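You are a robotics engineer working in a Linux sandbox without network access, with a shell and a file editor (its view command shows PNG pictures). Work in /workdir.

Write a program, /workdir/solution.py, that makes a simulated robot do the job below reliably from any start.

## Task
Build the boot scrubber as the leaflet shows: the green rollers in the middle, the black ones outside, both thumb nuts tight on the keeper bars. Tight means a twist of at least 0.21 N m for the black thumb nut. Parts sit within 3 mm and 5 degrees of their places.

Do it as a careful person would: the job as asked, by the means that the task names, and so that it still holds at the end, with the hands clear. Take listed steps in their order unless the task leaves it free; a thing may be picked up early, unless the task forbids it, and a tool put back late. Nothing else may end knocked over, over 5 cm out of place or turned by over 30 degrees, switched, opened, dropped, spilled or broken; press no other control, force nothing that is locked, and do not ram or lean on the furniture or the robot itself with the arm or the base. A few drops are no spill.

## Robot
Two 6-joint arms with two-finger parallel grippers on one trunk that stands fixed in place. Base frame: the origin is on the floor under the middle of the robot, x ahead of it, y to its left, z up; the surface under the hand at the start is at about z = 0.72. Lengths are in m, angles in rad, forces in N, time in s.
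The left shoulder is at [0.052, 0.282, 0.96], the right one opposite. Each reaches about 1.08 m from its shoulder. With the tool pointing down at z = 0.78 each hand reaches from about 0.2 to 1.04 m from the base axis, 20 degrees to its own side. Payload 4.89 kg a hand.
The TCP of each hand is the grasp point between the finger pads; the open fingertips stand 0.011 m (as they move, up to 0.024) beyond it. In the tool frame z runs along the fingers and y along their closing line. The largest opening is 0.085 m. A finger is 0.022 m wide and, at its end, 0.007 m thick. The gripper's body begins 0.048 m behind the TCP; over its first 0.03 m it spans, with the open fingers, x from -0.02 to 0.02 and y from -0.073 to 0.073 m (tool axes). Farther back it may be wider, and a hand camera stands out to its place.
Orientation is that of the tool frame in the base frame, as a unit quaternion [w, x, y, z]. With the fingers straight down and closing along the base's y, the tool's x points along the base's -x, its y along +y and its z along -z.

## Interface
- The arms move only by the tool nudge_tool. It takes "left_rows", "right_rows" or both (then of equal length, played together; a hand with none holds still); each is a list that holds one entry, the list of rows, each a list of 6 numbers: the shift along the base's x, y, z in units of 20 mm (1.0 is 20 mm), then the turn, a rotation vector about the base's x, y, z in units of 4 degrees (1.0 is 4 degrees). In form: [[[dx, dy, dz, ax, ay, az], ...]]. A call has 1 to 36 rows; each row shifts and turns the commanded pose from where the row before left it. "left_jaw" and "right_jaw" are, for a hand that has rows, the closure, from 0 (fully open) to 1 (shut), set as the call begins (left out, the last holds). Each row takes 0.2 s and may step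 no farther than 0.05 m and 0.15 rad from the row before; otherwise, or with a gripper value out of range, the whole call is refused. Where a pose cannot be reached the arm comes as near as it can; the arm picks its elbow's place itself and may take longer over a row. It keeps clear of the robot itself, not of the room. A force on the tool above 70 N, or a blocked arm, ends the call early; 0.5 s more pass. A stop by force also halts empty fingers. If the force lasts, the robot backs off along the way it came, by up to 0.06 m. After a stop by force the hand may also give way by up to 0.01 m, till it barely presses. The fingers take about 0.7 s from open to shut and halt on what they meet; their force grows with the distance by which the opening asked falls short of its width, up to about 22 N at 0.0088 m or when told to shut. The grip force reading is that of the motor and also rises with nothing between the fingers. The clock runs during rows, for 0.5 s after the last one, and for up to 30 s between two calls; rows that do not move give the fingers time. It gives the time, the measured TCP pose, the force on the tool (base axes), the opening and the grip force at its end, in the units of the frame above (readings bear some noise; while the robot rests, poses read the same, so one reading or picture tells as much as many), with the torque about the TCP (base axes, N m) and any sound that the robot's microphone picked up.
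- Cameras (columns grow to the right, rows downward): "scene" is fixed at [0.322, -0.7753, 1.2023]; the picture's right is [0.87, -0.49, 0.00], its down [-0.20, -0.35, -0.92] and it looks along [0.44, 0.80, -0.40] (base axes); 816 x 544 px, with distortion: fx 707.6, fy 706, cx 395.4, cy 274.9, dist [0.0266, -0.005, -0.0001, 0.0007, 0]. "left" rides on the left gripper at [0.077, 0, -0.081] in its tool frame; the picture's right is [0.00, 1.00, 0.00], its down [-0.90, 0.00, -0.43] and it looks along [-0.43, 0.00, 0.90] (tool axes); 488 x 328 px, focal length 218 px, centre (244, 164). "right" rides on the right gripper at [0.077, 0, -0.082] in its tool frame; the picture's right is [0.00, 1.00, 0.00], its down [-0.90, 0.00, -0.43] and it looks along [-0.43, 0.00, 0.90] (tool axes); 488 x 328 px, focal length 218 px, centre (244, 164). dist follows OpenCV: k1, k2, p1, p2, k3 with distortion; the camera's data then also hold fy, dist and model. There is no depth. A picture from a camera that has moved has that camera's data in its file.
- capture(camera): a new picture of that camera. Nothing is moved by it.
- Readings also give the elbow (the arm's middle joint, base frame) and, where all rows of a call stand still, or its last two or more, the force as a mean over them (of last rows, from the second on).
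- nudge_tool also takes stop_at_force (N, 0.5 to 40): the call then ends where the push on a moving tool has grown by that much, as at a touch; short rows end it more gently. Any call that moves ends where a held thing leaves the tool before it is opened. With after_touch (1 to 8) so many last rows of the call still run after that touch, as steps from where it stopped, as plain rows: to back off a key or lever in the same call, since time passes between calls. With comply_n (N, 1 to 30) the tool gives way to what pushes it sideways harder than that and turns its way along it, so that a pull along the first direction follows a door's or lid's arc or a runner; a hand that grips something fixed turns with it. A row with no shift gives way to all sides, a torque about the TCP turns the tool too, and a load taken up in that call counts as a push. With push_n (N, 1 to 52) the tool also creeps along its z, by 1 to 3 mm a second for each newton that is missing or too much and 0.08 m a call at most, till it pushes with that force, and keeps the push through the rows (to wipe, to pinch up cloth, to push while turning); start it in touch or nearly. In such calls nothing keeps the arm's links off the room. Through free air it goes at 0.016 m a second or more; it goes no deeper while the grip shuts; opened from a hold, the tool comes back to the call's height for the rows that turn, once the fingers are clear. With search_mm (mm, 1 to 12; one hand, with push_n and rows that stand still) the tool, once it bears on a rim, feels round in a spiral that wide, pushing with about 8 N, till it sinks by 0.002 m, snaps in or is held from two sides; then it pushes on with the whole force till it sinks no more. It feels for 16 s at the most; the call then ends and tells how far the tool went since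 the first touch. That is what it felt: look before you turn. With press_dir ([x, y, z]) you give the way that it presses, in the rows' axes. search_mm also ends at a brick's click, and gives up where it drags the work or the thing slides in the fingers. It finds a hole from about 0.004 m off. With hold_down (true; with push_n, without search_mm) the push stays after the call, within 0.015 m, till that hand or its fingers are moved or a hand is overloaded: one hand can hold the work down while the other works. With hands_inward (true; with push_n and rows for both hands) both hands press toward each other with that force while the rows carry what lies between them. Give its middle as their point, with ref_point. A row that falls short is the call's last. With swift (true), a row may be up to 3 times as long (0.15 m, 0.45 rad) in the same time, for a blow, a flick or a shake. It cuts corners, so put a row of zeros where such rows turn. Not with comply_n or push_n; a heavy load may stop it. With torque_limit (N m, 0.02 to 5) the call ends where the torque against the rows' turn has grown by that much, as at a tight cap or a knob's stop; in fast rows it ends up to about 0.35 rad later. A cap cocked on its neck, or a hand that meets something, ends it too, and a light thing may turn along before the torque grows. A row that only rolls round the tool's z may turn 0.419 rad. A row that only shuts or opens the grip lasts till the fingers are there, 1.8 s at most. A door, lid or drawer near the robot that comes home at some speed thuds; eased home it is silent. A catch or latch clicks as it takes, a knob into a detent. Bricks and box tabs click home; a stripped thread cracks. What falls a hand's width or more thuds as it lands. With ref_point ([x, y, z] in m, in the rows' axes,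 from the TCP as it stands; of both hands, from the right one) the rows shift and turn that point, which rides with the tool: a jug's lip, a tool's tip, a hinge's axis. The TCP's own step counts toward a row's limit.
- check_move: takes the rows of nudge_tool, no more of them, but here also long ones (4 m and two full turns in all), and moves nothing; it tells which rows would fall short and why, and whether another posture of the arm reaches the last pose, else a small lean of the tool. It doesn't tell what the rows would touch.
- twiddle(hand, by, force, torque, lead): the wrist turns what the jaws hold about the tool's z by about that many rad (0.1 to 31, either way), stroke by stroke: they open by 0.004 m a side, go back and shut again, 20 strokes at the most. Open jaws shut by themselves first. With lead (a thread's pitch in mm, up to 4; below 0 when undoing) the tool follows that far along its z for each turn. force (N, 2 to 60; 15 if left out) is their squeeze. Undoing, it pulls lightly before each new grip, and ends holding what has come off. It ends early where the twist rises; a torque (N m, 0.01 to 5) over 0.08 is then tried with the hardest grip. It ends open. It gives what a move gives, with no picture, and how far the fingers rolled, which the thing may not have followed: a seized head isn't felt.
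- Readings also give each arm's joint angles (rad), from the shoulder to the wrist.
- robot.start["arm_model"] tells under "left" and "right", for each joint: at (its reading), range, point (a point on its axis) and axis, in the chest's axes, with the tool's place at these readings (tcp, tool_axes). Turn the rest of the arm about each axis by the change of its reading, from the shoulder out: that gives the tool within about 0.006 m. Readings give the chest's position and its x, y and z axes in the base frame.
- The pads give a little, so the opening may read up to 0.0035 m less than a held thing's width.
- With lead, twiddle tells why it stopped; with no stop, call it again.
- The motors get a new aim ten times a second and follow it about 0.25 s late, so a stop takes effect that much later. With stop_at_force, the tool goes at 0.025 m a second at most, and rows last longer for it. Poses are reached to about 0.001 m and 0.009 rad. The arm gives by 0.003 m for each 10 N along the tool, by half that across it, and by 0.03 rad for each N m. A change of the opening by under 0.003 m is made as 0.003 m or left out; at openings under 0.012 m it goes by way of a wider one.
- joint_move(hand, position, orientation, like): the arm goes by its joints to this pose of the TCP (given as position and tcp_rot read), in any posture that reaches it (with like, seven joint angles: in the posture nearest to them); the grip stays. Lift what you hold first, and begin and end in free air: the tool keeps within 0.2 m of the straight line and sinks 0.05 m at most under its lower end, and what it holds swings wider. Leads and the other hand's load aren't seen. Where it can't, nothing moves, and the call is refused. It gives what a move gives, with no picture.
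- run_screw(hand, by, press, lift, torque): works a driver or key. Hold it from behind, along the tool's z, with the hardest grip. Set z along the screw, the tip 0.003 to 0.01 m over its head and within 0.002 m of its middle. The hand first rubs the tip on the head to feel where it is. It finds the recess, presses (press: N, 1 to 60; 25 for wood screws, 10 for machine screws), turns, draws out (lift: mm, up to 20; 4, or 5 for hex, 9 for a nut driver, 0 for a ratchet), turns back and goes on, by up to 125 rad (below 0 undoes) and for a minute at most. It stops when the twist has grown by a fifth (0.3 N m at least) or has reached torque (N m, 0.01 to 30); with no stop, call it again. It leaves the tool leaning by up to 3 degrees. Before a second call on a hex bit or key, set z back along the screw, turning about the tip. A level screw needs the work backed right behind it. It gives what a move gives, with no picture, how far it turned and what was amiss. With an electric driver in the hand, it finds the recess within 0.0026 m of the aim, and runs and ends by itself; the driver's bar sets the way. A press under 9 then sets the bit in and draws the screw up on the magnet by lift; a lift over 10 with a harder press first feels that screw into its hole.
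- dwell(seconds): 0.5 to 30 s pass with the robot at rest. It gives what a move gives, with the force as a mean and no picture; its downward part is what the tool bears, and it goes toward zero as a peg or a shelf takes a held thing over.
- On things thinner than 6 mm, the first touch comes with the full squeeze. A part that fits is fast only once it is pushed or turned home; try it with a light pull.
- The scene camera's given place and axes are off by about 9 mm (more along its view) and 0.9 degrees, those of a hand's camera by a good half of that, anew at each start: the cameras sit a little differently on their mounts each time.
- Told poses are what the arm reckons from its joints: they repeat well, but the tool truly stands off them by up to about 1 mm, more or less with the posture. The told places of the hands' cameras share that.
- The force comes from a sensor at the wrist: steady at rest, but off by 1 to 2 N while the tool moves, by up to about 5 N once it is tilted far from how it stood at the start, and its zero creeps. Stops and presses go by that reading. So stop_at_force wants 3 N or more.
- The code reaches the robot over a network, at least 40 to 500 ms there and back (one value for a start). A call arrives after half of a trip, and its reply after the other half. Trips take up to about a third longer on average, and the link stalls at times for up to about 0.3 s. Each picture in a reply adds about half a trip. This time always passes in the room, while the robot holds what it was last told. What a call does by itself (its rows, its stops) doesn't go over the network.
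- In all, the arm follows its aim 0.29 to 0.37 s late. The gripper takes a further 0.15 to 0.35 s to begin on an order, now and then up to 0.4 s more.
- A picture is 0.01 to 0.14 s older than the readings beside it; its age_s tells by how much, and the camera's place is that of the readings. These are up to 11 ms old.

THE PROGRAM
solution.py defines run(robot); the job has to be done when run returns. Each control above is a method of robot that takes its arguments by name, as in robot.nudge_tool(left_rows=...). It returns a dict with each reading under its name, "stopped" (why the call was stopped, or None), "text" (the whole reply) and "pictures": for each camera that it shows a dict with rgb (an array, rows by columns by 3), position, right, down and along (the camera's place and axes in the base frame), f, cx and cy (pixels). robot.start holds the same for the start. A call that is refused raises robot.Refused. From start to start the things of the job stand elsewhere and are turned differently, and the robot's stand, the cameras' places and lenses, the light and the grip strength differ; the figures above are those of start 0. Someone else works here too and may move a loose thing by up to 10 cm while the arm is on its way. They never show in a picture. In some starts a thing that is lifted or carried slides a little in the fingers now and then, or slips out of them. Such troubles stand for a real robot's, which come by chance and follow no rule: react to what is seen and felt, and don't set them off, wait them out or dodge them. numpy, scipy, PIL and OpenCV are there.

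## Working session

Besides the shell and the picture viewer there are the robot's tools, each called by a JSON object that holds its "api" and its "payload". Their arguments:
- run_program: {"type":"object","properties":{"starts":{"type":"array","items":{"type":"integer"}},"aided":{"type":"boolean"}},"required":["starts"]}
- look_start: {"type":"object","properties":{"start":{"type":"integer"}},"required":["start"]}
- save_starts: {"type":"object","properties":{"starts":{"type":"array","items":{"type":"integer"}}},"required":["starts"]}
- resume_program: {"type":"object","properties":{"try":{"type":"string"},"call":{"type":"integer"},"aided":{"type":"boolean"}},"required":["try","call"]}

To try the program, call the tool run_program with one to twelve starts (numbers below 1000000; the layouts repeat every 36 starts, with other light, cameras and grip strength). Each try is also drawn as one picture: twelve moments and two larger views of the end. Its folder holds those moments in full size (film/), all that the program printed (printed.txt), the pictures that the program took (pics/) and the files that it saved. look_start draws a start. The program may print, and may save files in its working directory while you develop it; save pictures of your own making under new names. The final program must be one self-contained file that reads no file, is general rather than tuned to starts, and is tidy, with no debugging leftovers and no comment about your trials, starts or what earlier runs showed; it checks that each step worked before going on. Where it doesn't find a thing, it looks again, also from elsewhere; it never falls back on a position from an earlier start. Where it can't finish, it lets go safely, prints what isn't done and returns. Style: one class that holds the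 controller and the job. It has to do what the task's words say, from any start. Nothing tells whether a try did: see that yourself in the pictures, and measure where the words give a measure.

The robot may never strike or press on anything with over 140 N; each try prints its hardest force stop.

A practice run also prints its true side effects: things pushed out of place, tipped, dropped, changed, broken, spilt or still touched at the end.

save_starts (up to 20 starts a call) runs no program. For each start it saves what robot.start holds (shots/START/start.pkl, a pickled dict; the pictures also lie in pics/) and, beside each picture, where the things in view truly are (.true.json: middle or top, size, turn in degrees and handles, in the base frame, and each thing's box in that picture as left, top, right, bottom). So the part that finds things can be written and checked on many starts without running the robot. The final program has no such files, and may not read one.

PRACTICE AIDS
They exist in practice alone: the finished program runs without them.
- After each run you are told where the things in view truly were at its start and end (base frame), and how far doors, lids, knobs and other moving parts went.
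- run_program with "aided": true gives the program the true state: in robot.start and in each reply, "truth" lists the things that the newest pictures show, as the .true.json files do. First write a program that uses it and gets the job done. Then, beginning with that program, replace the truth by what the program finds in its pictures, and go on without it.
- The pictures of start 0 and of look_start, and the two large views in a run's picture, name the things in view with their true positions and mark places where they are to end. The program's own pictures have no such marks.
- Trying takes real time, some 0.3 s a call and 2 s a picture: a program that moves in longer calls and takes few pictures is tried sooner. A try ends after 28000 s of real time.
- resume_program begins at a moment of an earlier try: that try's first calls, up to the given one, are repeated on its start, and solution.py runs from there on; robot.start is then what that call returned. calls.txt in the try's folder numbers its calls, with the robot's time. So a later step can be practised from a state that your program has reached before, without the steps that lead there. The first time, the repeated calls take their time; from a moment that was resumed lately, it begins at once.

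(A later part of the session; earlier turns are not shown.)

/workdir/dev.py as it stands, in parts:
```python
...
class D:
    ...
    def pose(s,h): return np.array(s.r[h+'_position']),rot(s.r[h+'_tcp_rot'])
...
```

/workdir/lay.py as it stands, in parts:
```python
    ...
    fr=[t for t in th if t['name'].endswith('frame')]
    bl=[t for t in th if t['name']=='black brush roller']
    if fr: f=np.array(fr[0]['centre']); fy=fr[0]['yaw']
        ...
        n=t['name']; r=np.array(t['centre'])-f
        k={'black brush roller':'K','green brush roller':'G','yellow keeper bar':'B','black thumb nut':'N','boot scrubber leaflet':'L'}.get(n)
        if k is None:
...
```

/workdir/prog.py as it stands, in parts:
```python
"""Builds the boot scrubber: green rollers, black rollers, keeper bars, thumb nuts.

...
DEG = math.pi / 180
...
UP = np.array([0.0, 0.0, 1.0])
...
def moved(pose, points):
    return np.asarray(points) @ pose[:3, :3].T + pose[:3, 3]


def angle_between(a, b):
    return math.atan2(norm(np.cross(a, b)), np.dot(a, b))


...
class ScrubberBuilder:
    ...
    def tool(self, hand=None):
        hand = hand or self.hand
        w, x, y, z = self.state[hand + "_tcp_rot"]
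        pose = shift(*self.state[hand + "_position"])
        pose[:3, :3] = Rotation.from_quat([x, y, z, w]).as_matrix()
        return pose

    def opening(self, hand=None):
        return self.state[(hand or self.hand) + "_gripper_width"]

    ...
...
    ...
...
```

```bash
        stand = posture(self.arms[hand], tool)
        if stand.spare < 14 * MM or abs(stand.roll) > 2.8:
            return math.inf
        lean = math.acos(np.clip(-tool[2, 2], -1, 1))
        return ((lean / (20 * DEG)) ** 2 + max(0, 2 - stand.spare / 0.02)
                + 0.2 * abs(stand.roll) + 3 * max(0, abs(stand.roll) - 2.3))

    def room_cost(self, hand, option, obstacles, wanted):
        """What it costs that hand and arm have less than the wanted room around them."""
        ground, others = obstacles
        links = posture(self.arms[hand], option.tool).links
        if clearance(ground + others, links, LINK_RADII) < 0:
            return math.inf
        points = moved(option.tool, hand_skin(round(option.opening / MM)))
        gaps = np.array([clearance(ground, points) * 1.5, clearance(others, points)])
        if gaps.min() < wanted / 4 - 2 * MM:
            return math.inf
        return 8 * (np.maximum(1 - gaps / wanted, 0) ** 2).sum()

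    def cheapest(self, hand, options, obstacles, wanted=4 * MM, limit=math.inf):
        """The option with the least cost, once reach and room are counted in."""
        best = NO_OPTION._replace(cost=limit)
        rated = [o._replace(cost=o.cost + self.reach_cost(hand, o.tool)) for o in options
                 if o.tool[2, 2] < -0.45 and o.cost < limit]
        for option in sorted(rated, key=lambda o: o.cost):
            if option.cost >= best.cost:
                break
            cost = option.cost + self.room_cost(hand, option, obstacles, wanted)
            if cost < best.cost:
                best = option._replace(cost=cost)
        return best if best.tool is not None else NO_OPTION

    def travel(self, goal, opening=None):
        """Goes to a pose by the lowest route that keeps hand, arm and load clear."""
        arm, start = self.arms[self.hand], self.tool()
        ground, others = self.obstacles()
        points = [hand_skin(round(width / MM)) for width in {self.opening(), opening or 0} if width]
        if self.held:
            points += [moved(self.held.pose, skin(body, 12 * MM))
                       for body in KINDS[self.held.kind].solids]
        points = np.vstack(points or [hand_skin(0)])

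        def room(pose):
            stand = posture(arm, pose)
            return min(clearance(ground + others, moved(pose, points)), stand.spare * 4,
                       clearance(others, stand.links, LINK_RADII) + 15 * MM, 15 * MM)

        def raised(pose, height):
            return shift(z=max(0, self.kit[2, 3] + height - pose[2, 3])) @ pose

        enough = min(room(start), room(goal)) - 1 * MM
        best = (-math.inf, None)
        for height in (0, 0.10, 0.125, 0.16, 0.21, 0.28):
            stops = [start, raised(start, height), raised(goal, height), goal]
            legs = [(a, b) for a, b in zip(stops, stops[1:]) if not np.allclose(a, b)]
            least = min((room(pose) for a, b in legs for pose in way(arm, a, b, 0.015, 0.12)),
                        default=enough)
            if least > best[0]:
                best = (least, legs)
            if least >= enough:
                break
        if best[0] < min(enough, 0) - 2 * MM:
            raise Trouble(f"no clear way for the {self.hand} hand")
        for _, stop in best[1]:
            self.go(stop, opening=opening, step=0.025 if self.held else 0.035)

    def use(self, hand):
        """Sets this hand to work, after parking the other one."""
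        if hand != self.hand:
            for other in HANDS:
                if other != hand and norm((self.tool(other) - PARKED[other])[:3, 3]) > 0.02:
                    self.hand = other
                    self.travel(PARKED[other], FULL_OPENING)
            self.hand = hand
        self.kit = self.kits.get(hand, self.kit)

    def withdraw(self, length):
        """Draws the tool straight back."""
        self.move(self.tool() @ shift(z=-length), step=0.012)

    # ---- pictures

    @staticmethod
    def told_camera(picture):
        pose = shift(*picture["position"])
        axes = np.array([picture["right"], picture["down"], picture["along"]]).T
        pose[:3, :3] = Rotation.from_matrix(axes).as_matrix()
        return pose

    def make_view(self, hand, picture):
        tool = self.told_camera(picture) @ inv(self.told_mounts[hand])
        tool[:3, 3] = self.state[hand + "_position"]
        view = SimpleNamespace(
            rgb=cv2.GaussianBlur(np.asarray(picture["rgb"], np.float32), (0, 0), 0.7) + 4,
            tool=tool, camera=tool @ self.mounts[hand], focal=picture["f"],
            centre=np.array([picture["cx"], picture["cy"]]) - 0.5)
        hidden = cover(view, tool, finger_solids(self.opening(hand)) + [KNUCKLES],
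                       3 if hand in self.kits else 14)
        if self.leaflet is not None:
            hidden |= cover(view, self.leaflet, [LEAFLET_PRINT])
        view.free = (~hidden).astype(np.float32)
        if self.kit is not None:
            wood = is_wood(view.rgb) & cover(view, self.kit, [BOARD]) & ~hidden
            if wood.sum() > 1500:
                self.woods[hand] = np.median(view.rgb[wood], axis=0)
        view.features, view.masks = colour_maps(view.rgb, self.woods[hand])
        return view

    def look(self, hand=None):
        hand = hand or self.hand
        self.state = self.robot.dwell(seconds=0.5)
        return self.make_view(hand, self.robot.capture(camera=hand)["pictures"][hand])

    def viewpoints(self, hand, target, slants, span, yaws, angles):
        """Tool poses from which the camera sees the target from `span` away, one for each
        slant (a horizontal vector, in radians off straight down), and their cost. The target
        shows at one of `angles` off the tool's z. Far targets are seen from nearer the arm."""
        outward = (target - self.arms[hand].shoulder) * (1, 1, 0)
        obstacles = self.obstacles()
        best = (math.inf, None)
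        for extra in np.arange(0, 41, 8) * DEG:
            chosen = []
            for slant in slants:
                slant = slant + outward / norm(outward) * extra
                sight = turn(*np.cross(slant, UP))[:3, :3] @ -UP
                options = []
                for yaw, angle in itertools.product(yaws, angles):
                    level = turn(z=yaw) @ DOWN
                    ray = level[:3, :3] @ (-math.sin(angle * DEG), 0, math.cos(angle * DEG))
                    tool = turn(*swing(ray, sight)) @ level
                    tool[:3, 3] = target - span * sight - tool[:3, :3] @ self.mounts[hand][:3, 3]
                    options.append(Option(0, tool, FULL_OPENING))
                chosen.append(self.cheapest(hand, options, obstacles, 25 * MM))
            cost = np.mean([option.cost for option in chosen]) + extra / (8 * DEG)
            if cost < best[0]:
                best = (cost, [option.tool for option in chosen])
        return best

    def look_at(self, target, slants, span, yaws, angles=(0, 14, 27), hands=None):
        """Pictures of a target, taken by the hand that is best placed for them."""
        plans = [(self.viewpoints(hand, target, slants, span, yaws, angles), hand)
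                 for hand in hands or self.kits]
        (_, tools), hand = min(plans, key=lambda plan: plan[0][0] + 0.7 * (plan[1] != self.hand))
        views = []
        for tool in tools or []:
            self.use(hand)
            self.travel(tool, FULL_OPENING)
            views.append(self.look())
        return views

    def look_closely(self, kind, pose):
        """Pictures of a part from several sides; a long part lies across them."""
        along = (self.kit if kind == "thumb nut" else pose)[:3, 0]
        yaw = math.atan2(along[1], along[0])
        if kind == "thumb nut":
            azimuths, slant, span, yaws = (0, 120, 240), 20, 0.17, range(0, 360, 45)
        else:
            azimuths, slant, span, yaws = (90, 270), 13, 0.22, (90, 270)
        slants = [turn(z=yaw + a * DEG)[:3, 0] * slant * DEG for a in azimuths]
        views = self.look_at(pose[:3, 3], slants, span, [yaw + a * DEG for a in yaws])
        if not views:
            raise Trouble(f"no hand can look at the {kind}")
        return views

    # ---- finding the kit

    def spot_kit(self, views):
        """The rough pose of the board, from the wood around the grey frame."""
        cell, origin = 5 * MM, shift(0.2, -0.8, BENCH_Z + BOARD_THICKNESS)
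        chart = plan_view(views, [is_wood(view.rgb).astype(np.float32) for view in views],
                          origin, (220, 340), cell)
        patches = [(-0.19, 0.17, -0.41, 0.41, -0.5), (-0.155, 0.135, -0.375, 0.375, 1.0),
                   (-0.11, 0.11, -0.25, 0.25, 0.0), (-0.1, 0.1, -0.1, 0.1, -0.5)]
        for pose, _ in matches(chart, origin, patches, np.arange(-70, 71, 2) * DEG, 0.9, cell):
            return pose
        return None

    def find_kit(self):
        views = [self.make_view(hand, self.state["pictures"][hand]) for hand in HANDS]
        self.kit = self.spot_kit(views)
        for yaw in (0, 50, -50):
            for hand in HANDS:
                if self.kit is None:
                    self.hand = hand
                    here = self.tool()[:3, 3]
                    self.go(shift(here[0], here[1], 1.18) @ turn(z=yaw * DEG) @ DOWN)
                    views.append(self.look())
                    self.kit = self.spot_kit(views)
        self.hand = None
        if self.kit is None:
            raise Trouble("the kit's board is not to be seen")

    def calibrate(self, hand):
        """Finds the kit's pose, and how the hand's camera sits, from views of the frame."""
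        ahead, left = self.kit[:3, 0], self.kit[:3, 1]
        yaw = math.atan2(ahead[1], ahead[0])
        near = -1 if hand == "right" else 1
        stations = [(0, 0, 14 * ahead, 0.27), (0, 90, 14 * left, 0.24), (0, 0, 34 * ahead, 0.22),
                    (-0.09 * near, 0, 14 * ahead, 0.19), (0, -90, -14 * left, 0.24),
                    (0, 90 * -near, 34 * -near * left, 0.22), (0.09 * near, 0, 14 * ahead, 0.19)]
        if self.viewpoints(hand, self.kit[:3, 3], [14 * DEG * ahead], 0.27, [yaw], [14])[0] > 8:
            return
        views = [view for y, spin, slant, span in stations for view in self.look_at(
            moved(self.kit, (0, y, 0.02)), [slant * DEG], span, [yaw + spin * DEG], [14], [hand])]

        def kit(change):
            return self.kit @ shift(*change[6:9]) @ turn(z=change[9])

        sights = [(view, FRAME_MARKS, lambda c, view=view: inv(view.camera @ nudge(c)) @ kit(c))
                  for view in views]
        spread = [4 * MM] * 3 + [0.5 * DEG] * 3 + [6 * MM, 6 * MM, 1 * MM, 1.5 * DEG]
        fit = max((fit_edges(sights, spread, (reach, reach, 8, 5, 3, 2, 2))
                   for reach in (10, 16, 22)), key=lambda fit: fit.match)
        self.debug("calib", hand, fit=fit, views=views)
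        if len(views) > 3 and fit.match > 0.6:
            self.mounts[hand] = self.mounts[hand] @ nudge(fit.change)
            self.kit = self.kits[hand] = kit(fit.change)

    def follow_kit(self, views):
        """Corrects the kit's pose by what these views show of the frame and its fitted bars."""
        marks = list(FLOOR_MARKS)
        for s, name in zip(SIDES, ("right keeper bar", "left keeper bar")):
            if name in self.fitted:
                marks += [mark._replace(pieces=[moved(PLACES[name][1], p) for p in mark.pieces])
                          for mark in KINDS["keeper bar"].marks]
            else:
                marks += wall_marks(s)
        for name in self.fitted:
            if "roller" in name:
                views = [masked(v, cover(v, self.kit @ PLACES[name][1], [BRUSH])) for v in views]
        pose, fit = fit_pose(views, marks, self.kit, (1, 1, 0.5, 0, 0, 0.15))
        self.debug("follow", fit=fit, views=views, marks=marks, pose=pose)
        if fit.match > 0.45:
            self.kit = self.kits[self.hand] = pose
        return fit.match > 0.45

    # ---- finding the parts

    def chart(self, views, colour, height):
        """A map of the bench at this height above the board, and the map's origin."""
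        origin = self.kit @ shift(-0.21, -0.61, height)
        return plan_view(views, [view.masks[colour] for view in views], origin, (280, 610)), origin

    def find_bystanders(self, views):
        """Finds the leaflet, whose pictures look like parts, and any cloth on the bench."""
        chart, origin = self.chart(views, "white", -BOARD_THICKNESS)
        chart[:170] = np.minimum(chart[:170], 0)
        patches = [(-0.03, 0.014, -0.24, 0.24, -1.0), (0, 0.014, -0.21, 0.21, 1.0)]
        for foot, score in matches(chart, origin, patches, np.arange(-24, 25) * DEG, 0.8):
            self.leaflet = foot @ turn(y=LEAFLET_LEAN)
            self.debug("leaflet", pose=foot, score=score)
            break
        chart, origin = self.chart(views, "blue", 0.01)
        blue = cv2.morphologyEx(np.uint8(chart > 0), cv2.MORPH_OPEN, np.ones((5, 5), np.uint8))
        self.cloth = []
        for column, row, columns, rows, area in cv2.connectedComponentsWithStats(blue)[2][1:]:
            if area > 500:
                x, y = ((inv(self.kit) @ origin)[:2, 3] + (row * CELL, column * CELL)) / MM
                x1, y1 = x + rows * CELL / MM, y + columns * CELL / MM
                self.cloth += [solid((x + inset, x1 - inset), (y + inset, y1 - inset), (-12, top))
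                               for inset, top in ((15, 25), (32, 140))]

    def spot_parts(self, views):
        """The loose parts that these views show, the long ones first."""
        if self.leaflet is not None:
            views = [masked(view, cover(view, self.leaflet, [LEAFLET_PRINT])) for view in views]
        known = [(PLACES[name][0], self.kit @ PLACES[name][1]) for name in self.fitted]
        parts = []
        for name, kind in KINDS.items():
            alike = [(pose, KINDS[other].solids) for other, pose
                     in known + [(part.kind, part.pose) for part in parts]
                     if KINDS[other].colour == kind.colour]
            rest = views
            for pose, solids in alike:
                rest = [masked(view, cover(view, pose, solids, 3)) for view in rest]
            x, y = np.array(kind.outline) / 2
            patches = [(-x - 0.008, x + 0.008, -y - 0.008, y + 0.008, -0.5), (-x, x, -y, y, 1.0)]
            angles = np.arange(0, 180, 4 if x > y else 45) * DEG
            chart, origin = self.chart(rest, kind.colour, kind.height)
            for pose, score in itertools.islice(matches(chart, origin, patches, angles, 0.6), 4):
                better, fit = fit_pose(views, kind.marks, pose, (5, 5, 8, 0, 4, 3), (8, 6, 4, 3, 2))
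                parts.append(SimpleNamespace(kind=name, score=score, match=fit.match,
                                             pose=better if fit.match > 0.35 else pose))
        return parts

    def survey(self):
        """Looks over the bench from above and lists the loose parts."""
        ahead = self.kit[:3, 0]
        yaw = math.atan2(ahead[1], ahead[0])
        views = []
        for s in sorted(SIDES, reverse=self.hand == "left"):
            for x, y, slant, span in ((0, 0.29, 15, 0.44), (0.12, 0.17, 12, 0.37)):
                views += self.look_at(moved(self.kit, (x, s * y, 0)), [slant * DEG * ahead], span,
                                      [yaw], [15])
        if self.leaflet is None:
            self.find_bystanders(views)
        self.loose = self.spot_parts(views)
        self.debug("survey", views=views)

    def measure(self, kind, pose, views):
        """The pose of a part that was spotted, and how well it matches the pictures."""
        marks = KINDS[kind].marks
        spread = (4, 4, 5, 15, 15, 0) if kind == "thumb nut" else (6, 4, 5, 15, 4, 3)
        tries = [fit_pose(views, marks, pose @ attitude, spread, (7, 5, 3))
                 for attitude in attitudes(kind)]
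        tries.sort(key=lambda result: -result[1].match)
        pose, fit = max((fit_pose(views, marks, start, spread, (3, 2, 2)) for start, _ in tries[:5]),
                        key=lambda result: result[1].match)
        return tidied(kind, pose, self.kit[:3, 0]), fit

    def inspect(self, part):
        """Looks closely at a listed part and its neighbours. Returns it as measured, or None
        if it is not there."""
        for _ in range(3):
            kind, aim = part.kind, part.pose[:3, 3]
            views = self.look_closely(kind, part.pose)
            near = [p for p in self.spot_parts(views) if norm(p.pose[:3, 3] - aim) < 0.13]
            self.loose = near + [p for p in self.loose if norm(p.pose[:3, 3] - aim) > 0.12]
            alike = [p for p in near if p.kind == kind]
            if not alike:
                return None
            part = max(alike, key=lambda p: p.score - 4 * norm(p.pose[:3, 3] - aim))
            if norm((part.pose[:3, 3] - aim)[:2]) < 30 * MM:
                break
        level = shift(*part.pose[:3, 3]) @ turn(z=math.atan2(part.pose[1, 0], part.pose[0, 0]))
        part.pose, fit = self.measure(kind, level, views)
        share = colour_share(views, KINDS[kind], part.pose)
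        self.debug("inspect", kind, fit=fit, share=share, pose=part.pose, views=views, level=level)
        if fit.match > 0.4 and share > 0.5:
            return part
        self.loose = [p for p in self.loose if p is not part]
        return None

    def search(self, kind):
        """Looks for a kind of part from many places, until it shows."""
        ahead = self.kit[:3, 0]
        yaws = math.atan2(ahead[1], ahead[0]) + np.arange(-90, 91, 45) * DEG
        for y, x in itertools.product((0, -0.2, 0.2, -0.42, 0.42), (0.12, -0.08)):
            views = self.look_at(moved(self.kit, (x, y, 0)), [0 * ahead], 0.3, yaws, [14])
            for part in self.spot_parts(views) if views else []:
                if part.kind == kind:
                    part = self.inspect(part)
                    if part:
                        return part
        return None

    def find(self, kind):
        """A loose part of this kind, measured closely."""
        for fresh in (False, True):
            if fresh:
                self.survey()
            for _ in range(5):
                listed = [part for part in self.loose if part.kind == kind]
                if listed:
                    hand = self.tool()[:3, 3]
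                    part = self.inspect(max(
                        listed, key=lambda p: min(p.score, 1.1) - 0.3 * norm(p.pose[:3, 3] - hand)))
                    if part:
                        return part
        part = self.search(kind)
        if part is None:
            raise Trouble(f"no loose {kind} is to be seen")
        return part

    # ---- taking and putting

    def best_put(self, hand, grip, goals, obstacles, limit=math.inf):
        """The cheapest way to let go of a part at one of the goals (cost, pose, note)."""
        return self.cheapest(hand, [
            Option(cost + extra_cost, pose @ grip.pose, grip.width + extra, (pose, note))
            for cost, pose, note in goals for extra, extra_cost in ((9 * MM, 0), (5 * MM, 1))],
            obstacles, limit=limit)

    def plan(self, part, choices, goals):
        """The hand, the grip, and the tool's poses to take a part and to put it at a goal."""
        obstacles = self.obstacles(but=part)
        best = SimpleNamespace(cost=math.inf)
        turned = [part.pose @ spin for spin in spins(part.kind)]
        for grip in sorted(choices, key=lambda grip: grip.cost):
            for hand in self.kits:
                cost = grip.cost + 0.5 * (hand != self.hand)
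                take = self.cheapest(hand, [
                    Option(extra_cost, pose @ grip.pose, grip.width + extra) for pose in turned
                    for extra, extra_cost in ((16 * MM, 0), (10 * MM, 0.7), (5 * MM, 3))],
                    obstacles, limit=best.cost - cost)
                if take.tool is not None:
                    put = self.best_put(hand, grip, goals, obstacles, best.cost - cost - take.cost)
                    if put.tool is not None:
                        best = SimpleNamespace(cost=cost + take.cost + put.cost, hand=hand,
                                               grip=grip, take=take, put=put)
        return best

    def seats(self, part):
        """The open places for a part, as goals. Far slots go first, while there is room."""
        goals = []
        for name, (kind, place) in PLACES.items():
            if kind == part.kind and name not in self.fitted:
                pose = self.kit @ shift(z=THREAD_LENGTH * (kind == "thumb nut")) @ place
                cost = 3 * norm(pose[:2, 3] - part.pose[:2, 3])
                if name.startswith("near") and name.replace("near", "far") not in self.fitted:
                    cost += 6
                goals += [(cost, pose @ spin, name) for spin in spins(kind)]
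        return goals

    def free_spots(self, kind, origin, but=None):
        """The resting spots that have room for a part, as goals."""
        _, others = self.obstacles(but)
        points = np.vstack([skin(body, 10 * MM) for body in KINDS[kind].solids[:1]])
        goals = []
        for cost, spot in resting_spots(kind):
            pose = self.kit @ spot
            room = clearance(others, moved(pose, points))
            if room > 8 * MM:
                rolls = spins(kind) if "roller" in kind else [turn()]
                cost += 3 * norm(pose[:2, 3] - origin[:2]) + max(0, 3 - room / (12 * MM))
                goals += [(cost, pose @ roll, None) for roll in rolls]
        return goals

    def take(self, part, plan):
        """Takes a part, after a last look that it still lies where it was measured."""
        kind, tool = KINDS[part.kind], plan.take.tool
        self.use(plan.hand)
        self.travel(tool @ shift(z=-0.055), plan.take.opening)
        view = self.look()
        pose, fit = fit_pose([view], kind.marks, part.pose, (1.5, 1.5, 0.5, 0.5, 0.3, 0.5))
        share = colour_share([view], kind, pose)
        self.debug("pre", part.kind, fit=fit, share=share, pose=pose, views=[view], plan=plan)
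        if fit.match < 0.3 or share < 0.5 or norm(fit.change[:3]) > 4 * MM:
            raise Trouble(f"the {part.kind} no longer lies where it was")
        tool = pose @ inv(part.pose) @ tool
        self.go(tool @ shift(z=-0.04))
        self.move(tool, step=4 * MM, stop_at_force=6)
        if norm(self.tool()[:3, 3] - tool[:3, 3]) > 3.5 * MM:
            raise Trouble(f"the fingers met something on their way to the {part.kind}")
        self.set_opening(0)
        if abs(self.opening() - plan.grip.width) > 3.5 * MM:
            self.set_opening(plan.take.opening)
            raise Trouble(f"the fingers did not close on the {part.kind}")
        self.held = SimpleNamespace(kind=part.kind, width=plan.grip.width, pose=inv(plan.grip.pose))
        self.loose = [other for other in self.loose if other is not part]
        if self.move(shift(z=0.045) @ self.tool(), step=5 * MM, stop_at_force=15):
            raise Trouble(f"the {part.kind} is caught on something")
        self.check_hold()

    def measure_held(self, view):
        """Corrects the held part's pose in the tool's axes. The fingers leave it only the
        freedom to slide and turn between them."""
        kind = KINDS[self.held.kind]
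        free = (4, 0.4, 2, 0.2, 2, 0.2)
        start = view.tool @ self.held.pose
        pose, fit = fit_pose([view], kind.marks, start, free)
        self.debug("held", self.held.kind, fit=fit, pose=pose, views=[view])
        if fit.match < 0.35:
            return False
        self.held.pose = inv(view.tool) @ pose
        return True

    def let_go(self, opening):
        self.set_opening(opening)
        self.held = None
        self.withdraw(0.055)

    def lay_down(self, put):
        """Lays the held part on the board."""
        pose, _ = put.note
        kind = self.held.kind
        self.travel(shift(z=0.035) @ put.tool)
        self.measure_held(self.look())
        tool = pose @ inv(self.held.pose)
        self.go(shift(z=0.012) @ tool)
        self.move(shift(z=-0.006) @ tool, step=2 * MM, stop_at_force=4)
        self.let_go(put.opening)
        self.loose.append(SimpleNamespace(kind=kind, pose=pose, score=2.0))

    def seat(self, put):
        """Lowers the held part into its place and lets go of it."""
        goal, name = put.note
        kind, place = self.held.kind, inv(self.kit) @ goal
        entry, hover = {"keeper bar": (0.03, 0.036), "thumb nut": (0.012, 0.02)}.get(
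            kind, (0.016, 0.04))
        for _ in range(3):
            tool = self.kit @ place @ inv(self.held.pose)
            aside = tool[:3, 0] * (1, 1, 0) * 0.03
            if kind == "keeper bar":
                aside += self.kit[:3, 1] * math.copysign(0.04, place[1, 3])
            self.travel(shift(*(aside + hover * UP)) @ tool)
            view = self.look()
            if not self.measure_held(view):
                raise Trouble(f"the {kind} is not seen as it should lie in the fingers")
            self.follow_kit([masked(view, cover(view, view.tool @ self.held.pose,
                                                KINDS[kind].solids, 4))])
            tool = self.kit @ place @ inv(self.held.pose)
            self.go(shift(z=hover) @ tool, step=0.015)
            self.go_exactly(shift(z=entry) @ tool)
            self.debug("entry", name)
            if self.insert(kind, tool):
                self.debug("seated", name)
                self.let_go(put.opening)
                return name
            self.go(shift(z=hover) @ self.tool(), step=0.01)
        raise Trouble(f"the {name} does not go into its place")

    def insert(self, kind, tool):
        """Lowers the tool to this pose, feeling for the way in if the part stops short."""
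        def height():
            return self.tool()[2, 3] - tool[2, 3]

        stopped = self.move(shift(z=-3 * MM) @ tool, step=1.5 * MM, stop_at_force=5)
        self.debug("insert", kind, height=height(), stopped=stopped)
        if height() > 2.2 * MM:
            self.play([np.zeros(6)] * 2, push_n=8, search_mm=4, press_dir=[0, 0, -1])
            self.debug("search", kind, height=height(), stopped=self.state["stopped"])
        self.check_hold()
        return height() < 2.2 * MM

    # ---- checking and tightening

    def sits_well(self, name, views, rise=0.0):
        kind, place = PLACES[name]
        start = self.kit @ shift(z=rise) @ place
        pose, fit = fit_pose(views, KINDS[kind].marks, start, (2, 2, 2, 2, 2, 2))
        share = colour_share(views, KINDS[kind], pose)
        axis = 2 if kind == "thumb nut" else 0
        angle = angle_between(pose[:3, axis], start[:3, axis])
        self.debug("sits", name, fit=fit, share=share, pose=pose, views=views, angle=angle)
        return (fit.match > 0.35 and share > 0.5 and norm(fit.change[:3]) < 2.8 * MM
                and angle < (5 if kind == "thumb nut" else 1.6) * DEG)

    def check_place(self, name):
        kind, place = PLACES[name]
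        views = self.look_closely(kind, self.kit @ place)
        self.follow_kit(views)
        return self.sits_well(name, views)

    def tighten(self, name):
        """Runs a nut down its stud until it is tight, and notes the twist that it bears."""
        nut = self.kit @ PLACES[name][1]
        grip = seating_grips("thumb nut")[0].pose
        self.travel(shift(z=0.03) @ nut @ grip, 0.042)
        self.move(shift(z=THREAD_LENGTH) @ nut @ grip, step=4 * MM, stop_at_force=6)
        for _ in range(6):
            self.state = self.robot.twiddle(hand=self.hand, by=20, force=15, lead=1.0,
                                            torque=AIMED_TWIST)
            self.debug("twiddle", name, height=self.tool()[2, 3] - (nut @ grip)[2, 3])
            if self.state["stopped"]:
                break
        self.twists[name] = self.feel_twist()
        self.withdraw(0.055)

    def feel_twist(self):
        """Turns the nut on in short steps and returns the greatest twist that it bore."""
        self.state = self.robot.dwell(seconds=0.5)
        zero = self.state[self.hand + "_ft_torque"][2]
        self.set_opening(0)
        twists = []
        for _ in range(8):
            self.play([[0, 0, 0, 0, 0, -0.5], [0] * 6, [0] * 6])
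            twists.append(self.state[self.hand + "_ft_torque"][2] - zero)
        self.debug("twist", twists=twists)
        self.set_opening(0.042)
        return max(twists)

    # ---- the steps

    def fit_one(self, kind):
        """Brings one part of this kind to a place, or else to where it lies handier."""
        part = self.find(kind)
        tilt = angle_between(part.pose[:3, 2], UP)
        plan = SimpleNamespace(cost=math.inf)
        if tilt < {"thumb nut": 9, "keeper bar": 35}.get(kind, 90) * DEG:
            plan = self.plan(part, seating_grips(kind), self.seats(part))
        if plan.cost < math.inf:
            self.take(part, plan)
            name = self.seat(plan.put)
            self.fitted.add(name)
            if kind == "thumb nut":
                self.tighten(name)
            if not self.check_place(name):
                self.fitted.remove(name)
                raise Trouble(f"the {name} does not sit right")
            print(f"The {name} is in place.")
            return
        plan = self.plan(part, shifting_grips(kind), self.free_spots(kind, part.pose[:3, 3], part))
        if plan.cost == math.inf:
            part.score -= 0.5
            raise Trouble(f"no grip reaches the {kind}")
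        self.take(part, plan)
        self.lay_down(plan.put)
        print(f"A {kind} was laid handier.")

    def recover(self):
        """Frees the working hand and lifts it clear."""
        if self.held:
            grip = Grip(0, inv(self.held.pose), self.held.width)
            put = self.best_put(self.hand, grip, self.free_spots(self.held.kind, self.tool()[:3, 3]),
                                self.obstacles())
            self.lay_down(put)
        elif self.tool()[2, 3] < self.kit[2, 3] + 0.1:
            self.withdraw(0.05)

    def build(self):
        self.find_kit()
        for hand in HANDS:
            self.calibrate(hand)
        self.survey()
        for kind in KINDS:
            for _ in range(10):
                if all(name in self.fitted for name in PLACES if PLACES[name][0] == kind):
                    break
                try:
                    self.fit_one(kind)
                except Trouble as trouble:
                    print(f"Trying again: {trouble}.")
                    self.recover()
                    self.survey()
            else:
                raise Trouble(f"the {kind}s are not in place")

    def run(self):
        try:
            self.build()
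        except Trouble as trouble:
            print(f"Not done: {trouble}.")
        if self.hand:
            self.travel(PARKED[self.hand], FULL_OPENING)

    def debug(self, *args, **kwargs):
        pass


def run(robot):
    ScrubberBuilder(robot).run()
EOF
cat > mk.sh <<'EOF'
cd /workdir && cat src/a_geometry.py src/b_vision.py src/c_grips.py src/d_job.py > prog.py
EOF
sh mk.sh
cat > t4.py <<'EOF'
import pickle,time
from prog import *
from lay import things
for s in range(36):
    st=pickle.load(open(f'shots/{s}/start.pkl','rb'))
    b=ScrubberBuilder(SimpleNamespace(start=st));t=time.time()
    views=[b.make_view(h,st['pictures'][h]) for h in HANDS]
    cell, origin = 5 * MM, shift(0.2, -0.8, BENCH_Z + BOARD_THICKNESS)
    chart = plan_view(views, [is_wood(view.rgb).astype(np.float32) for view in views],origin, (220, 340), cell)
    patches = [(-0.19, 0.17, -0.41, 0.41, -0.5), (-0.155, 0.135, -0.375, 0.375, 1.0),(-0.11, 0.11, -0.25, 0.25, 0.0), (-0.1, 0.1, -0.1, 0.1, -0.5)]
    M=list(itertools.islice(matches(chart, origin, patches, np.arange(-70, 71, 2) * DEG, 0.3, cell),2))
    k,sc=M[0]
    f=[t for t in things(s) if t['name'].endswith('frame')]
    print(s,'%.2f %.2f'%(sc,M[1][1] if len(M)>1 else 0),np.round((k[:2,3]-f[0]['centre'][:2])*1000) if f else k[:2,3],round(math.atan2(k[1,0],k[0,0])/DEG),'%.1fs'%(time.time()-t),end=' | ' if s%3<2 else '\n')
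EOF
python3 t4.py
```

```text
0 1.43 0.68 [ 2. -5.] 0 0.4s | 1 1.39 0.81 [-3. -0.] 0 0.4s | 2 1.23 0.65 [-8. -0.] -2 0.4s
3 1.28 0.71 [-8. -5.] 0 0.4s | 4 1.47 0.62 [-3. -5.] 0 0.4s | 5 1.36 0.68 [ 2. -0.] 0 0.4s
6 1.23 0.60 [-3. -0.] 2 0.4s | 7 1.23 0.81 [-3. -0.] 0 0.4s | 8 1.37 0.68 [2. 5.] 0 0.4s
9 1.08 0.66 [ 2. -0.] -2 0.4s | 10 1.38 0.66 [ 2. -5.] 0 0.5s | 11 1.14 0.65 [ 0.82  -0.015] 0 0.4s
12 1.30 0.69 [ 2. -0.] 0 0.4s | 13 1.30 0.71 [-3.  5.] 0 0.5s | 14 1.37 0.79 [-8. -5.] 0 0.5s
15 1.28 0.65 [ 2. -0.] 0 0.5s | 16 1.33 0.76 [-3.  5.] 2 0.4s | 17 1.17 0.59 [ 2. -5.] 0 0.4s
18 1.40 0.76 [  2. -10.] 0 0.4s | 19 1.41 0.70 [ 2. -5.] 0 0.4s | 20 1.47 0.69 [-3.  5.] 0 0.4s
21 1.16 0.63 [ 2. -0.] 0 0.5s | 22 1.16 0.66 [7. 5.] 2 0.5s | 23 1.44 0.67 [ 1. -3.] 44 0.5s
24 1.28 0.59 [-3.  5.] 0 0.5s | 25 1.11 0.52 [ 2. -0.] 0 0.5s | 26 1.13 0.58 [ 2. -5.] 2 0.4s
27 1.30 0.62 [-8. -5.] 0 0.5s | 28 1.35 0.73 [ 2. -5.] 0 0.4s | 29 1.39 0.65 [ 7. -0.] 0 0.4s
30 1.24 0.64 [ 2. -5.] 0 0.5s | 31 1.39 0.67 [2. 5.] 0 0.5s | 32 1.23 0.59 [ -3. -10.] 0 0.5s
33 1.06 0.58 [0.83 0.04] 0 0.5s | 34 1.31 0.74 [ 2. -0.] 0 0.5s | 35 1.32 0.69 [-3.  5.] 0 0.5s
```

```bash
cd /workdir && df -h . | tail -1 && ls runs/010_start18/pics | head -12 && python3 -c "
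import pickle,cv2,numpy as np,glob
S=pickle.load(open('runs/010_start18/shots.pkl','rb'))
f=sorted(glob.glob('runs/010_start18/pics/*left.png'))[-1];print(f,(cv2.imread(f)[...,::-1]==S[-1]['pic']['rgb']).all())"
cat > devrun.py <<'EOF'
import pickle,time,traceback,importlib,os
import numpy as np
import prog
from prog import *
np.set_printoptions(precision=1,suppress=True,linewidth=200,sign=' ')
class Rec:
    def __init__(s,robot):
        s.robot=robot;s.start=robot.start;s.Refused=robot.Refused;s.n=0;s.truth=robot.start.get('truth');s.calls=[]
    def __getattr__(s,name):
        def f(**kw):
            r=getattr(s.robot,name)(**kw);s.n+=1
            if r.get('truth') is not None: s.truth=r['truth']
            s.calls.append((name,{k:v for k,v in kw.items() if 'rows' not in k},{k:v for k,v in r.items() if k not in('pictures','text')},r['text'][-400:] if r.get('stopped') else ''))
            return r
        return f
TN={'green roller':'green brush','black roller':'black brush','keeper bar':'keeper bar','thumb nut':'thumb nut'}
class Dev(ScrubberBuilder):
    def __init__(s,robot):
        s.events=[];s.log=open('log.txt','w',buffering=1);super().__init__(robot)
    def make_view(s,hand,picture):
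        v=super().make_view(hand,picture)
        v.meta=dict(n=s.robot.n,hand=hand,tool=v.tool,camera=v.camera,opening=s.opening(hand),wood=s.woods[hand],truth=s.robot.truth,leaflet=s.leaflet,kit=s.kit)
        return v
    def true(s,kind,pose,fresh=False):
        if s.robot.start.get('truth') is None: return ''
        if fresh: s.robot.capture(camera=s.hand)
        kind=[k for k in TN if k in kind][0]
        T=[t for t in s.robot.truth or [] if TN[kind] in t['name']]
        if not T: return 'no truth'
        c=moved(pose,[0,0,-.0025*(kind=='thumb nut')]);t=min(T,key=lambda t:norm(c-t['centre']))
        out=f"err{(c-t['centre'])*1000}"
        if kind!='thumb nut': out+=' dyaw %.1f'%((math.atan2(pose[1,0],pose[0,0])/DEG-t['yaw']+90*(kind=='keeper bar')+90)%180-90)
        if 'roller' not in kind: out+=' tilt %.0f/%s'%(angle_between(pose[:3,2],UP)/DEG,t['tilt'])
        return out
    def debug(s,tag,*a,**k):
        e=dict(k,tag=tag,a=a,n=s.robot.n,kit=s.kit,fitted=set(s.fitted))
        if 'views' in k: e['views']=[v.meta for v in k['views']]
        if 'plan' in k: e.pop('plan')
        e.pop('marks',None)
        if 'fit' in k: e['fit']=tuple(k['fit'])
        s.events.append(e)
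        h=s.hand;o=f"{s.robot.n:3d} t{s.state['time_s']:.0f} {(h or '-')[0]} {tag} {' '.join(map(str,a))}"
        if 'fit' in k:
            f=k['fit'];o+=f" m{f.match:.2f} n{f.points:.0f} d{f.change[:3]*1000}{f.change[3:6]/DEG}"
            if tag=='calib': o+=f" kit{f.change[6:9]*1000} {f.change[9]/DEG:.2f} views {len(k['views'])}"
        for key in('share','score'):
            if key in k: o+=f" {key} {k[key]:.2f}"
        if tag in('inspect','pre','held','sits'): o+=' '+s.true(a[0],k['pose'])
        if tag=='follow' and s.robot.truth:
            T=[t for t in s.robot.truth if t['name'].endswith('frame')]
            if T: o+=f" err{(k['pose'][:3,3]-T[0]['centre']+[0,0,.031])*1000} {math.atan2(k['pose'][1,0],k['pose'][0,0])/DEG:.2f}"
        if tag=='leaflet': o+=f" {(inv(s.kit)@k['pose'])[:2,3]*1000} {math.atan2(k['pose'][1,0],k['pose'][0,0])/DEG:.0f}"
        if tag=='pre':
            p=k['plan'];o+=f"\n      plan {p.cost:.1f} grip{p.grip.pose[:3,3]*1000} pitch{math.asin(p.grip.pose[0,2])/DEG:.0f} take c{p.take.cost:.1f} w{p.take.opening*1000:.0f} lean{math.acos(min(1,-p.take.tool[2,2]))/DEG:.0f} put c{p.put.cost:.1f} w{p.put.opening*1000:.0f} lean{math.acos(min(1,-p.put.tool[2,2]))/DEG:.0f} {p.put.note[1]}"
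        if tag=='survey':
            o+=' '+'; '.join(f"{p.kind[:2]}{(inv(s.kit)@p.pose)[:3,3].round(3)*1000}s{p.score:.2f}m{p.match:.2f}".replace('. ',' ').replace('.]',']').replace('  ',' ') for p in s.loose)
        if 'height' in k: o+=f" h{k['height']*1000:.1f} F{s.state[h+'_contact_force']} T{s.state[h+'_ft_torque']} w{s.opening()*1000:.1f} g{s.state[h+'_gripper_force']} {(s.state['stopped'] or '')[:60]}"
        if tag=='twiddle': o+=f" rolled {s.state.get('fingers rolled')}"
        if tag=='twist': o+=' '+' '.join('%.2f'%t for t in k['twists'])
        print(o,file=s.log)
def run(robot,cls=Dev):
    rec=Rec(robot);b=cls(rec)
    prog.print=lambda *a:print(f'{rec.n:3d} >>',*a,file=b.log)
    t=time.process_time()
    try: b.run()
    except Exception: traceback.print_exc(file=b.log);print('CRASH')
    print('cpu %.0f'%(time.process_time()-t),file=b.log)
    pickle.dump(dict(events=b.events,calls=rec.calls,mounts=b.mounts,start={k:v for k,v in robot.start.items() if k!='pictures'}),open('rec.pkl','wb'))
    print([l.strip()[:90] for l in open('log.txt') if '>>' in l and 'is in place' not in l][:8],len(b.fitted),{k[0]:round(v,2) for k,v in b.twists.items()})
EOF
cat > solution.py <<'EOF'
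import sys; sys.path.insert(0,'/workdir')
import devrun
def run(robot): devrun.run(robot)
EOF
```

```text
/dev/vda        252G  1.7G   80G   3% /
000_left.json
000_left.png
000_right.json
000_right.png
000_scene.json
000_scene.png
001_scene.json
001_scene.png
002_left.json
002_left.png
003_right.json
003_right.png
runs/010_start18/pics/021_left.png True
```

{"api": "run_program", "payload": {"starts": [0], "aided": true}}

```text
start 0: the program ran to its end; ended at 1289 s after 360 calls; force stops 0; side effects: none; picture: runs/012_start0/film.png
truly, at the start (base frame, m): black brush roller middle [0.773, 0.106, 0.754], turned 0.0 degrees; green brush roller middle [0.773, 0.168, 0.754], turned 0.0 degrees; green brush roller middle [0.773, -0.226, 0.754], turned 0.0 degrees; black brush roller middle [0.773, -0.288, 0.754], turned 0.0 degrees; yellow keeper bar middle [0.682, 0.239, 0.738], turned 103.0 degrees; yellow keeper bar middle [0.773, -0.35, 0.738], turned -90.0 degrees; black thumb nut middle [0.867, 0.309, 0.74], turned 6.0 degrees; black thumb nut middle [0.856, -0.397, 0.74], turned 46.0 degrees; boot scrubber frame middle [0.773, -0.06, 0.763], turned -90.0 degrees; boot scrubber kit board middle [0.763, -0.06, 0.739], turned -90.0 degrees; blue work t-shirt middle [0.855, 0.452, 0.774], its own corners (two of the hem, then the upper outer ends) [[0.894, 0.531, 0.722], [0.853, 0.487, 0.721], [0.801, 0.536, 0.746], [0.837, 0.53, 0.721]], the middle of its top edge [0.847, 0.436, 0.813], 10% lying open
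truly, at the end (base frame, m): black brush roller middle [0.857, -0.061, 0.763], turned 90.0 degrees; green brush roller middle [0.744, -0.06, 0.763], turned -90.0 degrees; green brush roller middle [0.801, -0.062, 0.763], turned 90.0 degrees; black brush roller middle [0.688, -0.061, 0.763], turned 90.0 degrees; yellow keeper bar middle [0.774, 0.04, 0.774], turned 90.0 degrees; yellow keeper bar middle [0.772, -0.161, 0.774], turned -90.0 degrees; black thumb nut middle [0.773, 0.04, 0.788], turned -96.0 degrees; black thumb nut middle [0.772, -0.16, 0.788], turned 45.0 degrees
[] 8 {'l': 0.26, 'r': 0.22}
```

```bash
cd /workdir && cat runs/012_start0/log.txt | cut -c1-330 | head -90
```

```text
 22 t39 r calib right m0.94 n783 d[ 2.7 -1.9 -0.9][ 0.  -0.1 -0.7] kit[-2.1  4.6  0.9] -0.04 views 7
 44 t76 l calib left m0.95 n769 d[ 2.1 -3.  -2.4][-0.5 -0.2 -0. ] kit[-0.3 -0.1 -0.2] 0.04 views 7
 57 t95 r leaflet  score 1.75 [234. -54.] -1
 57 t95 r survey  gr[ -0 228 21]s0.96m0.89; gr[ -0 -166  22]s0.94m0.85; bl[ -0 166 22]s0.85m0.84; bl[ -0 -228  20]s0.76m0.88; ke[  0 -290  7]s1.20m0.83; ke[-91 299  7]s1.12m0.81; th[ 94 369  9]s0.89m0.99
 63 t109 r inspect green roller m0.76 n129 d[ 0.3  0.1  0.2][-1.9  0.4  0. ] share 0.75 err[-0.1 -0.4  1.3] dyaw 0.1
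 66 t116 r pre green roller m0.81 n78 d[ 0.4  0.2 -0.2][ 0.   0.1 -0.1] share 0.89 err[ 0.3 -0.2  1.1] dyaw -0.1
      plan 0.8 grip[-22.    0.   12.1] pitch0 take c0.0 w53 lean0 put c0.8 w46 lean0 far green roller
 75 t132 r held green roller m0.83 n77 d[ 0.7 -0.   0.5][-0.  -2.2  0.1] err[-0.2  0.7  1.6] dyaw 0.2
 75 t132 r follow  m0.96 n141 d[-0.2  0.2 -0.3][ 0.   0.   0.1] err[-0.3 -0.2  0.7] 0.02
 80 t138 r entry far green roller
 81 t142 r insert green roller h-0.3 F[0.3, 0.3, 1.0] T[-0.07, 0.02, -0.01] w36.4 g21.8 stopped in row 13 (right hand): the force on the tool change
 81 t142 r seated far green roller
 90 t165 l follow  m0.90 n267 d[ 0.4 -0.3 -0.1][ 0.  0. -0.] err[ 0.  -0.7  0.6] -0.00
 90 t165 l sits far green roller m0.76 n135 d[-0.8  0.2 -1. ][ 0.3  0.3 -0.2] share 0.81 err[-0.1 -0.6 -0.3] dyaw -0.2
 90 >> The far green roller is in place.
 96 t178 l inspect green roller m0.82 n129 d[-0.  0.  0.][-2.3 -0.   0. ] share 0.75 err[-0.1 -0.7  0.4] dyaw 0.0
 99 t184 l pre green roller m0.81 n77 d[ 0.4  0.3 -0. ][ 0.   0.1  0. ] share 0.90 err[ 0.2 -0.5  0.4] dyaw 0.0
      plan 1.8 grip[-22.    0.   12.1] pitch0 take c0.0 w53 lean0 put c1.7 w46 lean18 near green roller
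108 t201 l held green roller m0.78 n74 d[ 1.1  0.1  0.3][ 0.  -2.  -0.3] err[-0.4 -1.2  1.7] dyaw -1.2
108 t201 l follow  m0.97 n133 d[-0.6  0.2 -0.2][ 0.  0.  0.] err[-0.5 -0.5  0.4] 0.04
113 t207 l entry near green roller
114 t211 l insert green roller h0.0 F[-0.7, -0.5, 0.7] T[-0.01, -0.14, -0.01] w36.4 g22.5 stopped in row 13 (left hand): the force on the tool changed
114 t211 l seated near green roller
122 t227 l follow  m0.92 n285 d[-0.1 -0.1  0.4][ 0.   0.  -0.1] err[-0.6 -0.6  0.8] -0.02
122 t227 l sits near green roller m0.74 n129 d[ 0.4 -0.2 -0.9][ 0.  -0.   0.1] share 0.80 err[-0.4 -0.2 -0.1] dyaw 0.1
122 >> The near green roller is in place.
128 t240 l inspect black roller m0.82 n129 d[ 0.1  0.   0.2][ 3.9  0.1  0. ] share 0.73 err[ 0.1 -0.5  0.5] dyaw 0.0
132 t251 r pre black roller m0.81 n78 d[ 0.4  0.1  0. ][ 0.  -0.1 -0.1] share 0.88 err[ 0.5 -0.3  0.5] dyaw -0.0
      plan 2.5 grip[-22.    0.   12.1] pitch0 take c0.1 w53 lean0 put c1.9 w42 lean0 far black roller
141 t268 r held black roller m0.81 n79 d[-0.2  0.   1.4][-0.  -0.7  0.2] err[ 0.3 -0.   1.8] dyaw 0.0
141 t268 r follow  m0.87 n99 d[ 0.1 -0.  -0. ][ 0.  0.  0.] err[-0.2 -0.2  0.6] 0.02
146 t274 r entry far black roller
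147 t278 r insert black roller h-0.0 F[0.1, -0.9, 0.8] T[0.02, -0.01, 0.01] w36.8 g21.7 stopped in row 13 (right hand): the force on the tool change
147 t278 r seated far black roller
156 t297 l follow  m0.93 n222 d[ 0.3 -0.  -0.2][ 0.  0. -0.] err[-0.3 -0.6  0.6] -0.05
156 t297 l sits far black roller m0.73 n133 d[-0.1  0.1 -0.8][ 0.3  0.3  0.2] share 0.70 err[-0.4  0.2 -0.2] dyaw 0.1
156 >> The far black roller is in place.
163 t317 r inspect black roller m0.75 n129 d[-0.1  0.   0.3][ 3.9 -0.1 -0. ] share 0.68 err[-0.3 -0.3  1.2] dyaw -0.0
166 t323 r pre black roller m0.79 n78 d[ 0.4 -0.  -0.2][ 0.   0.2 -0. ] share 0.87 err[ 0.1 -0.3  1. ] dyaw -0.0
      plan 1.8 grip[-22.    0.   12.1] pitch0 take c0.0 w53 lean0 put c1.8 w46 lean18 near black roller
175 t340 r held black roller m0.57 n79 d[ 0.2 -0.   1.6][-0.  -0.1  0.1] err[-0.8  0.2  1.5] dyaw 0.1
175 t340 r follow  m0.85 n91 d[-0.7 -0.   0.2][ 0.  0. -0.] err[-0.9 -0.2  0.9] -0.00
177 t343 r entry near black roller
178 t347 r insert black roller h0.6 F[0.4, 0.6, 1.7] T[-0.12, 0.1, -0.06] w36.4 g21.5 stopped in row 13 (right hand): the force on the tool change
178 t347 r seated near black roller
186 t359 r follow  m0.91 n192 d[ 0.4 -0.1 -0.1][ 0.  0.  0.] err[-0.5 -0.4  0.8] 0.02
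186 t359 r sits near black roller m0.74 n134 d[-0.5 -0.5 -0.9][-0.1  0.1 -0.3] share 0.72 err[ 0.1  0.2 -0.1] dyaw -0.2
186 >> The near black roller is in place.
192 t372 r inspect keeper bar m0.87 n380 d[-1.   0.   0.2][-0.2  0.1  0. ] share 0.84 err[-1.6 -0.2  5.1] dyaw -0.0 tilt 2/0
195 t379 r pre keeper bar m0.85 n193 d[-1.1  0.4  0.2][-0.   0.3  0.1] share 0.86 err[-2.7  0.3  5.2] dyaw 0.0 tilt 2/0
      plan 0.6 grip[  0.    0.   20.8] pitch0 take c0.0 w36 lean2 put c0.6 w29 lean0 right keeper bar
202 t391 r held keeper bar m0.83 n128 d[ 2.7  0.1 -4.3][ 0.  -0.2 -0. ] err[-0.2 -0.2  0.9] dyaw -0.1 tilt 0/2
202 t391 r follow  m0.86 n70 d[ 0.5 -0.  -0.2][ 0.  0. -0.] err[ 0.  -0.4  0.6] 0.02
207 t397 r entry right keeper bar
208 t403 r insert keeper bar h0.9 F[0.1, -1.0, 1.1] T[0.13, -0.02, 0.0] w20.0 g21.6 stopped in row 23 (right hand): the force on the tool change
208 t403 r seated right keeper bar
216 t419 r follow  m0.87 n428 d[ 0.  -0.6  1. ][ 0.   0.  -0.1] err[ 0.1 -1.   1.6] -0.08
216 t419 r sits right keeper bar m0.89 n381 d[-0.   0.1  0.9][-2.3  0.  -0.1] share 0.77 err[-0.1  0.1  2.4] dyaw -0.2 tilt 2/0
216 >> The right keeper bar is in place.
222 t426 r inspect keeper bar m0.93 n393 d[-0.  0.  0.][ 0.1  0.  -0. ] share 0.83 err[-0.2 -1.   3.3] dyaw 0.5 tilt 0/0
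226 t437 l pre keeper bar m0.79 n194 d[-1.   0.5  0.2][-0.   0.3  0. ] share 0.87 err[-1.4 -0.8  3.5] dyaw 0.6 tilt 0/0
      plan 1.3 grip[  0.    0.   20.8] pitch0 take c0.1 w36 lean0 put c0.7 w29 lean0 left keeper bar
233 t449 l held keeper bar m0.83 n122 d[ 2.1 -0.2 -1.3][ 0.   0.4 -0. ] err[-0.6 -0.5  1.4] dyaw 0.1 tilt 0/1
233 t449 l follow  m0.85 n85 d[-0.1  0.1 -0.1][ 0.  0. -0.] err[-0.5 -0.5  0.5] -0.05
238 t455 l entry left keeper bar
239 t461 l insert keeper bar h0.6 F[-1.2, -0.1, 0.6] T[0.04, -0.23, 0.0] w20.0 g21.5 stopped in row 23 (left hand): the force on the tool changed
239 t461 l seated left keeper bar
247 t476 l follow  m0.89 n513 d[ 0.7  0.4  0.5][ 0.  0. -0.] err[ 0.2 -0.1  1. ] -0.09
247 t476 l sits left keeper bar m0.91 n381 d[-0.1 -0.   0.5][-2.2 -0.3  0. ] share 0.80 err[ 0.2 -0.2  1.5] dyaw -0.1 tilt 2/0
247 >> The left keeper bar is in place.
256 t491 l inspect thumb nut m0.83 n150 d[ 0. -0.  0.][ 0.7 -1.9  0. ] share 0.89 err[ 0.1 -0.7  0.7] tilt 1/0
261 t502 l pre thumb nut m0.92 n37 d[ 0.   0.2  0.1][ 0. -0. -0.] share 0.90 err[ 0.1 -0.5  0.8] tilt 1/0
      plan 1.0 grip[  0.    0.   17.9] pitch0 take c0.2 w44 lean1 put c0.9 w37 lean0 left thumb nut
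268 t515 l held thumb nut m0.93 n37 d[-0.2 -0.1  1.2][ 0.  -0.8 -0. ] err[-0.5 -0.1  1.4] tilt 1/1
268 t515 l follow  m0.76 n263 d[-0.6 -0.4 -0.2][ 0.  0.  0.] err[-0.4 -0.5  0.8] -0.08
273 t521 l entry left thumb nut
274 t524 l insert thumb nut h0.5 F[-0.3, 0.4, 0.0] T[-0.12, -0.04, 0.01] w27.6 g21.3 stopped in row 10 (left hand): the force on the tool changed
274 t524 l seated left thumb nut
279 t598 l twiddle left thumb nut h4.0 F[-0.6, -0.2, 0.7] T[0.03, -0.1, -0.03] w42.0 g0.1  rolled 18.675
280 t663 l twiddle left thumb nut h3.0 F[-0.1, -0.4, 0.4] T[0.07, -0.03, -0.03] w42.0 g0.1  rolled 15.708
281 t740 l twiddle left thumb nut h2.7 F[-0.8, -0.5, 0.6] T[0.09, -0.13, -0.03] w42.4 g0.0  rolled 9.582
282 t802 l twiddle left thumb nut h2.0 F[-0.2, 1.0, -0.3] T[-0.11, -0.06, -0.01] w41.6 g0.1  rolled 13.265
283 t880 l twiddle left thumb nut h1.6 F[-0.5, 0.0, -0.8] T[0.03, -0.08, -0.02] w41.6 g0.0  rolled 10.402
284 t960 l twiddle left thumb nut h1.3 F[-0.1, -0.5, 0.3] T[0.07, -0.03, -0.02] w41.6 g0.1  rolled 12.531
294 t974 l twist  0.26 0.23 0.19 0.13 0.16 0.16 0.10 0.12
305 t995 l follow  m0.79 n826 d[ 0.5  0.2  0.1][ 0.   0.  -0.1] err[ 0.2 -0.3  0.9] -0.20
305 t995 l sits left thumb nut m0.86 n145 d[-0.4 -0.2 -0.1][-0.2  0.   0. ] share 0.60 err[ 0.2 -0.4  0.8] tilt 0/0
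305 >> The left thumb nut is in place.
315 t1018 r inspect thumb nut m0.96 n144 d[ 0.   0.   0.1][-0.4 -0.1  0. ] share 0.82 err[-0.1 -0.3  1.4] tilt 1/0
318 t1024 r pre thumb nut m0.98 n39 d[-0.2 -0.2 -0. ][-0. -0.  0.] share 0.77 err[-0.3 -0.5  1.4] tilt 1/0
```

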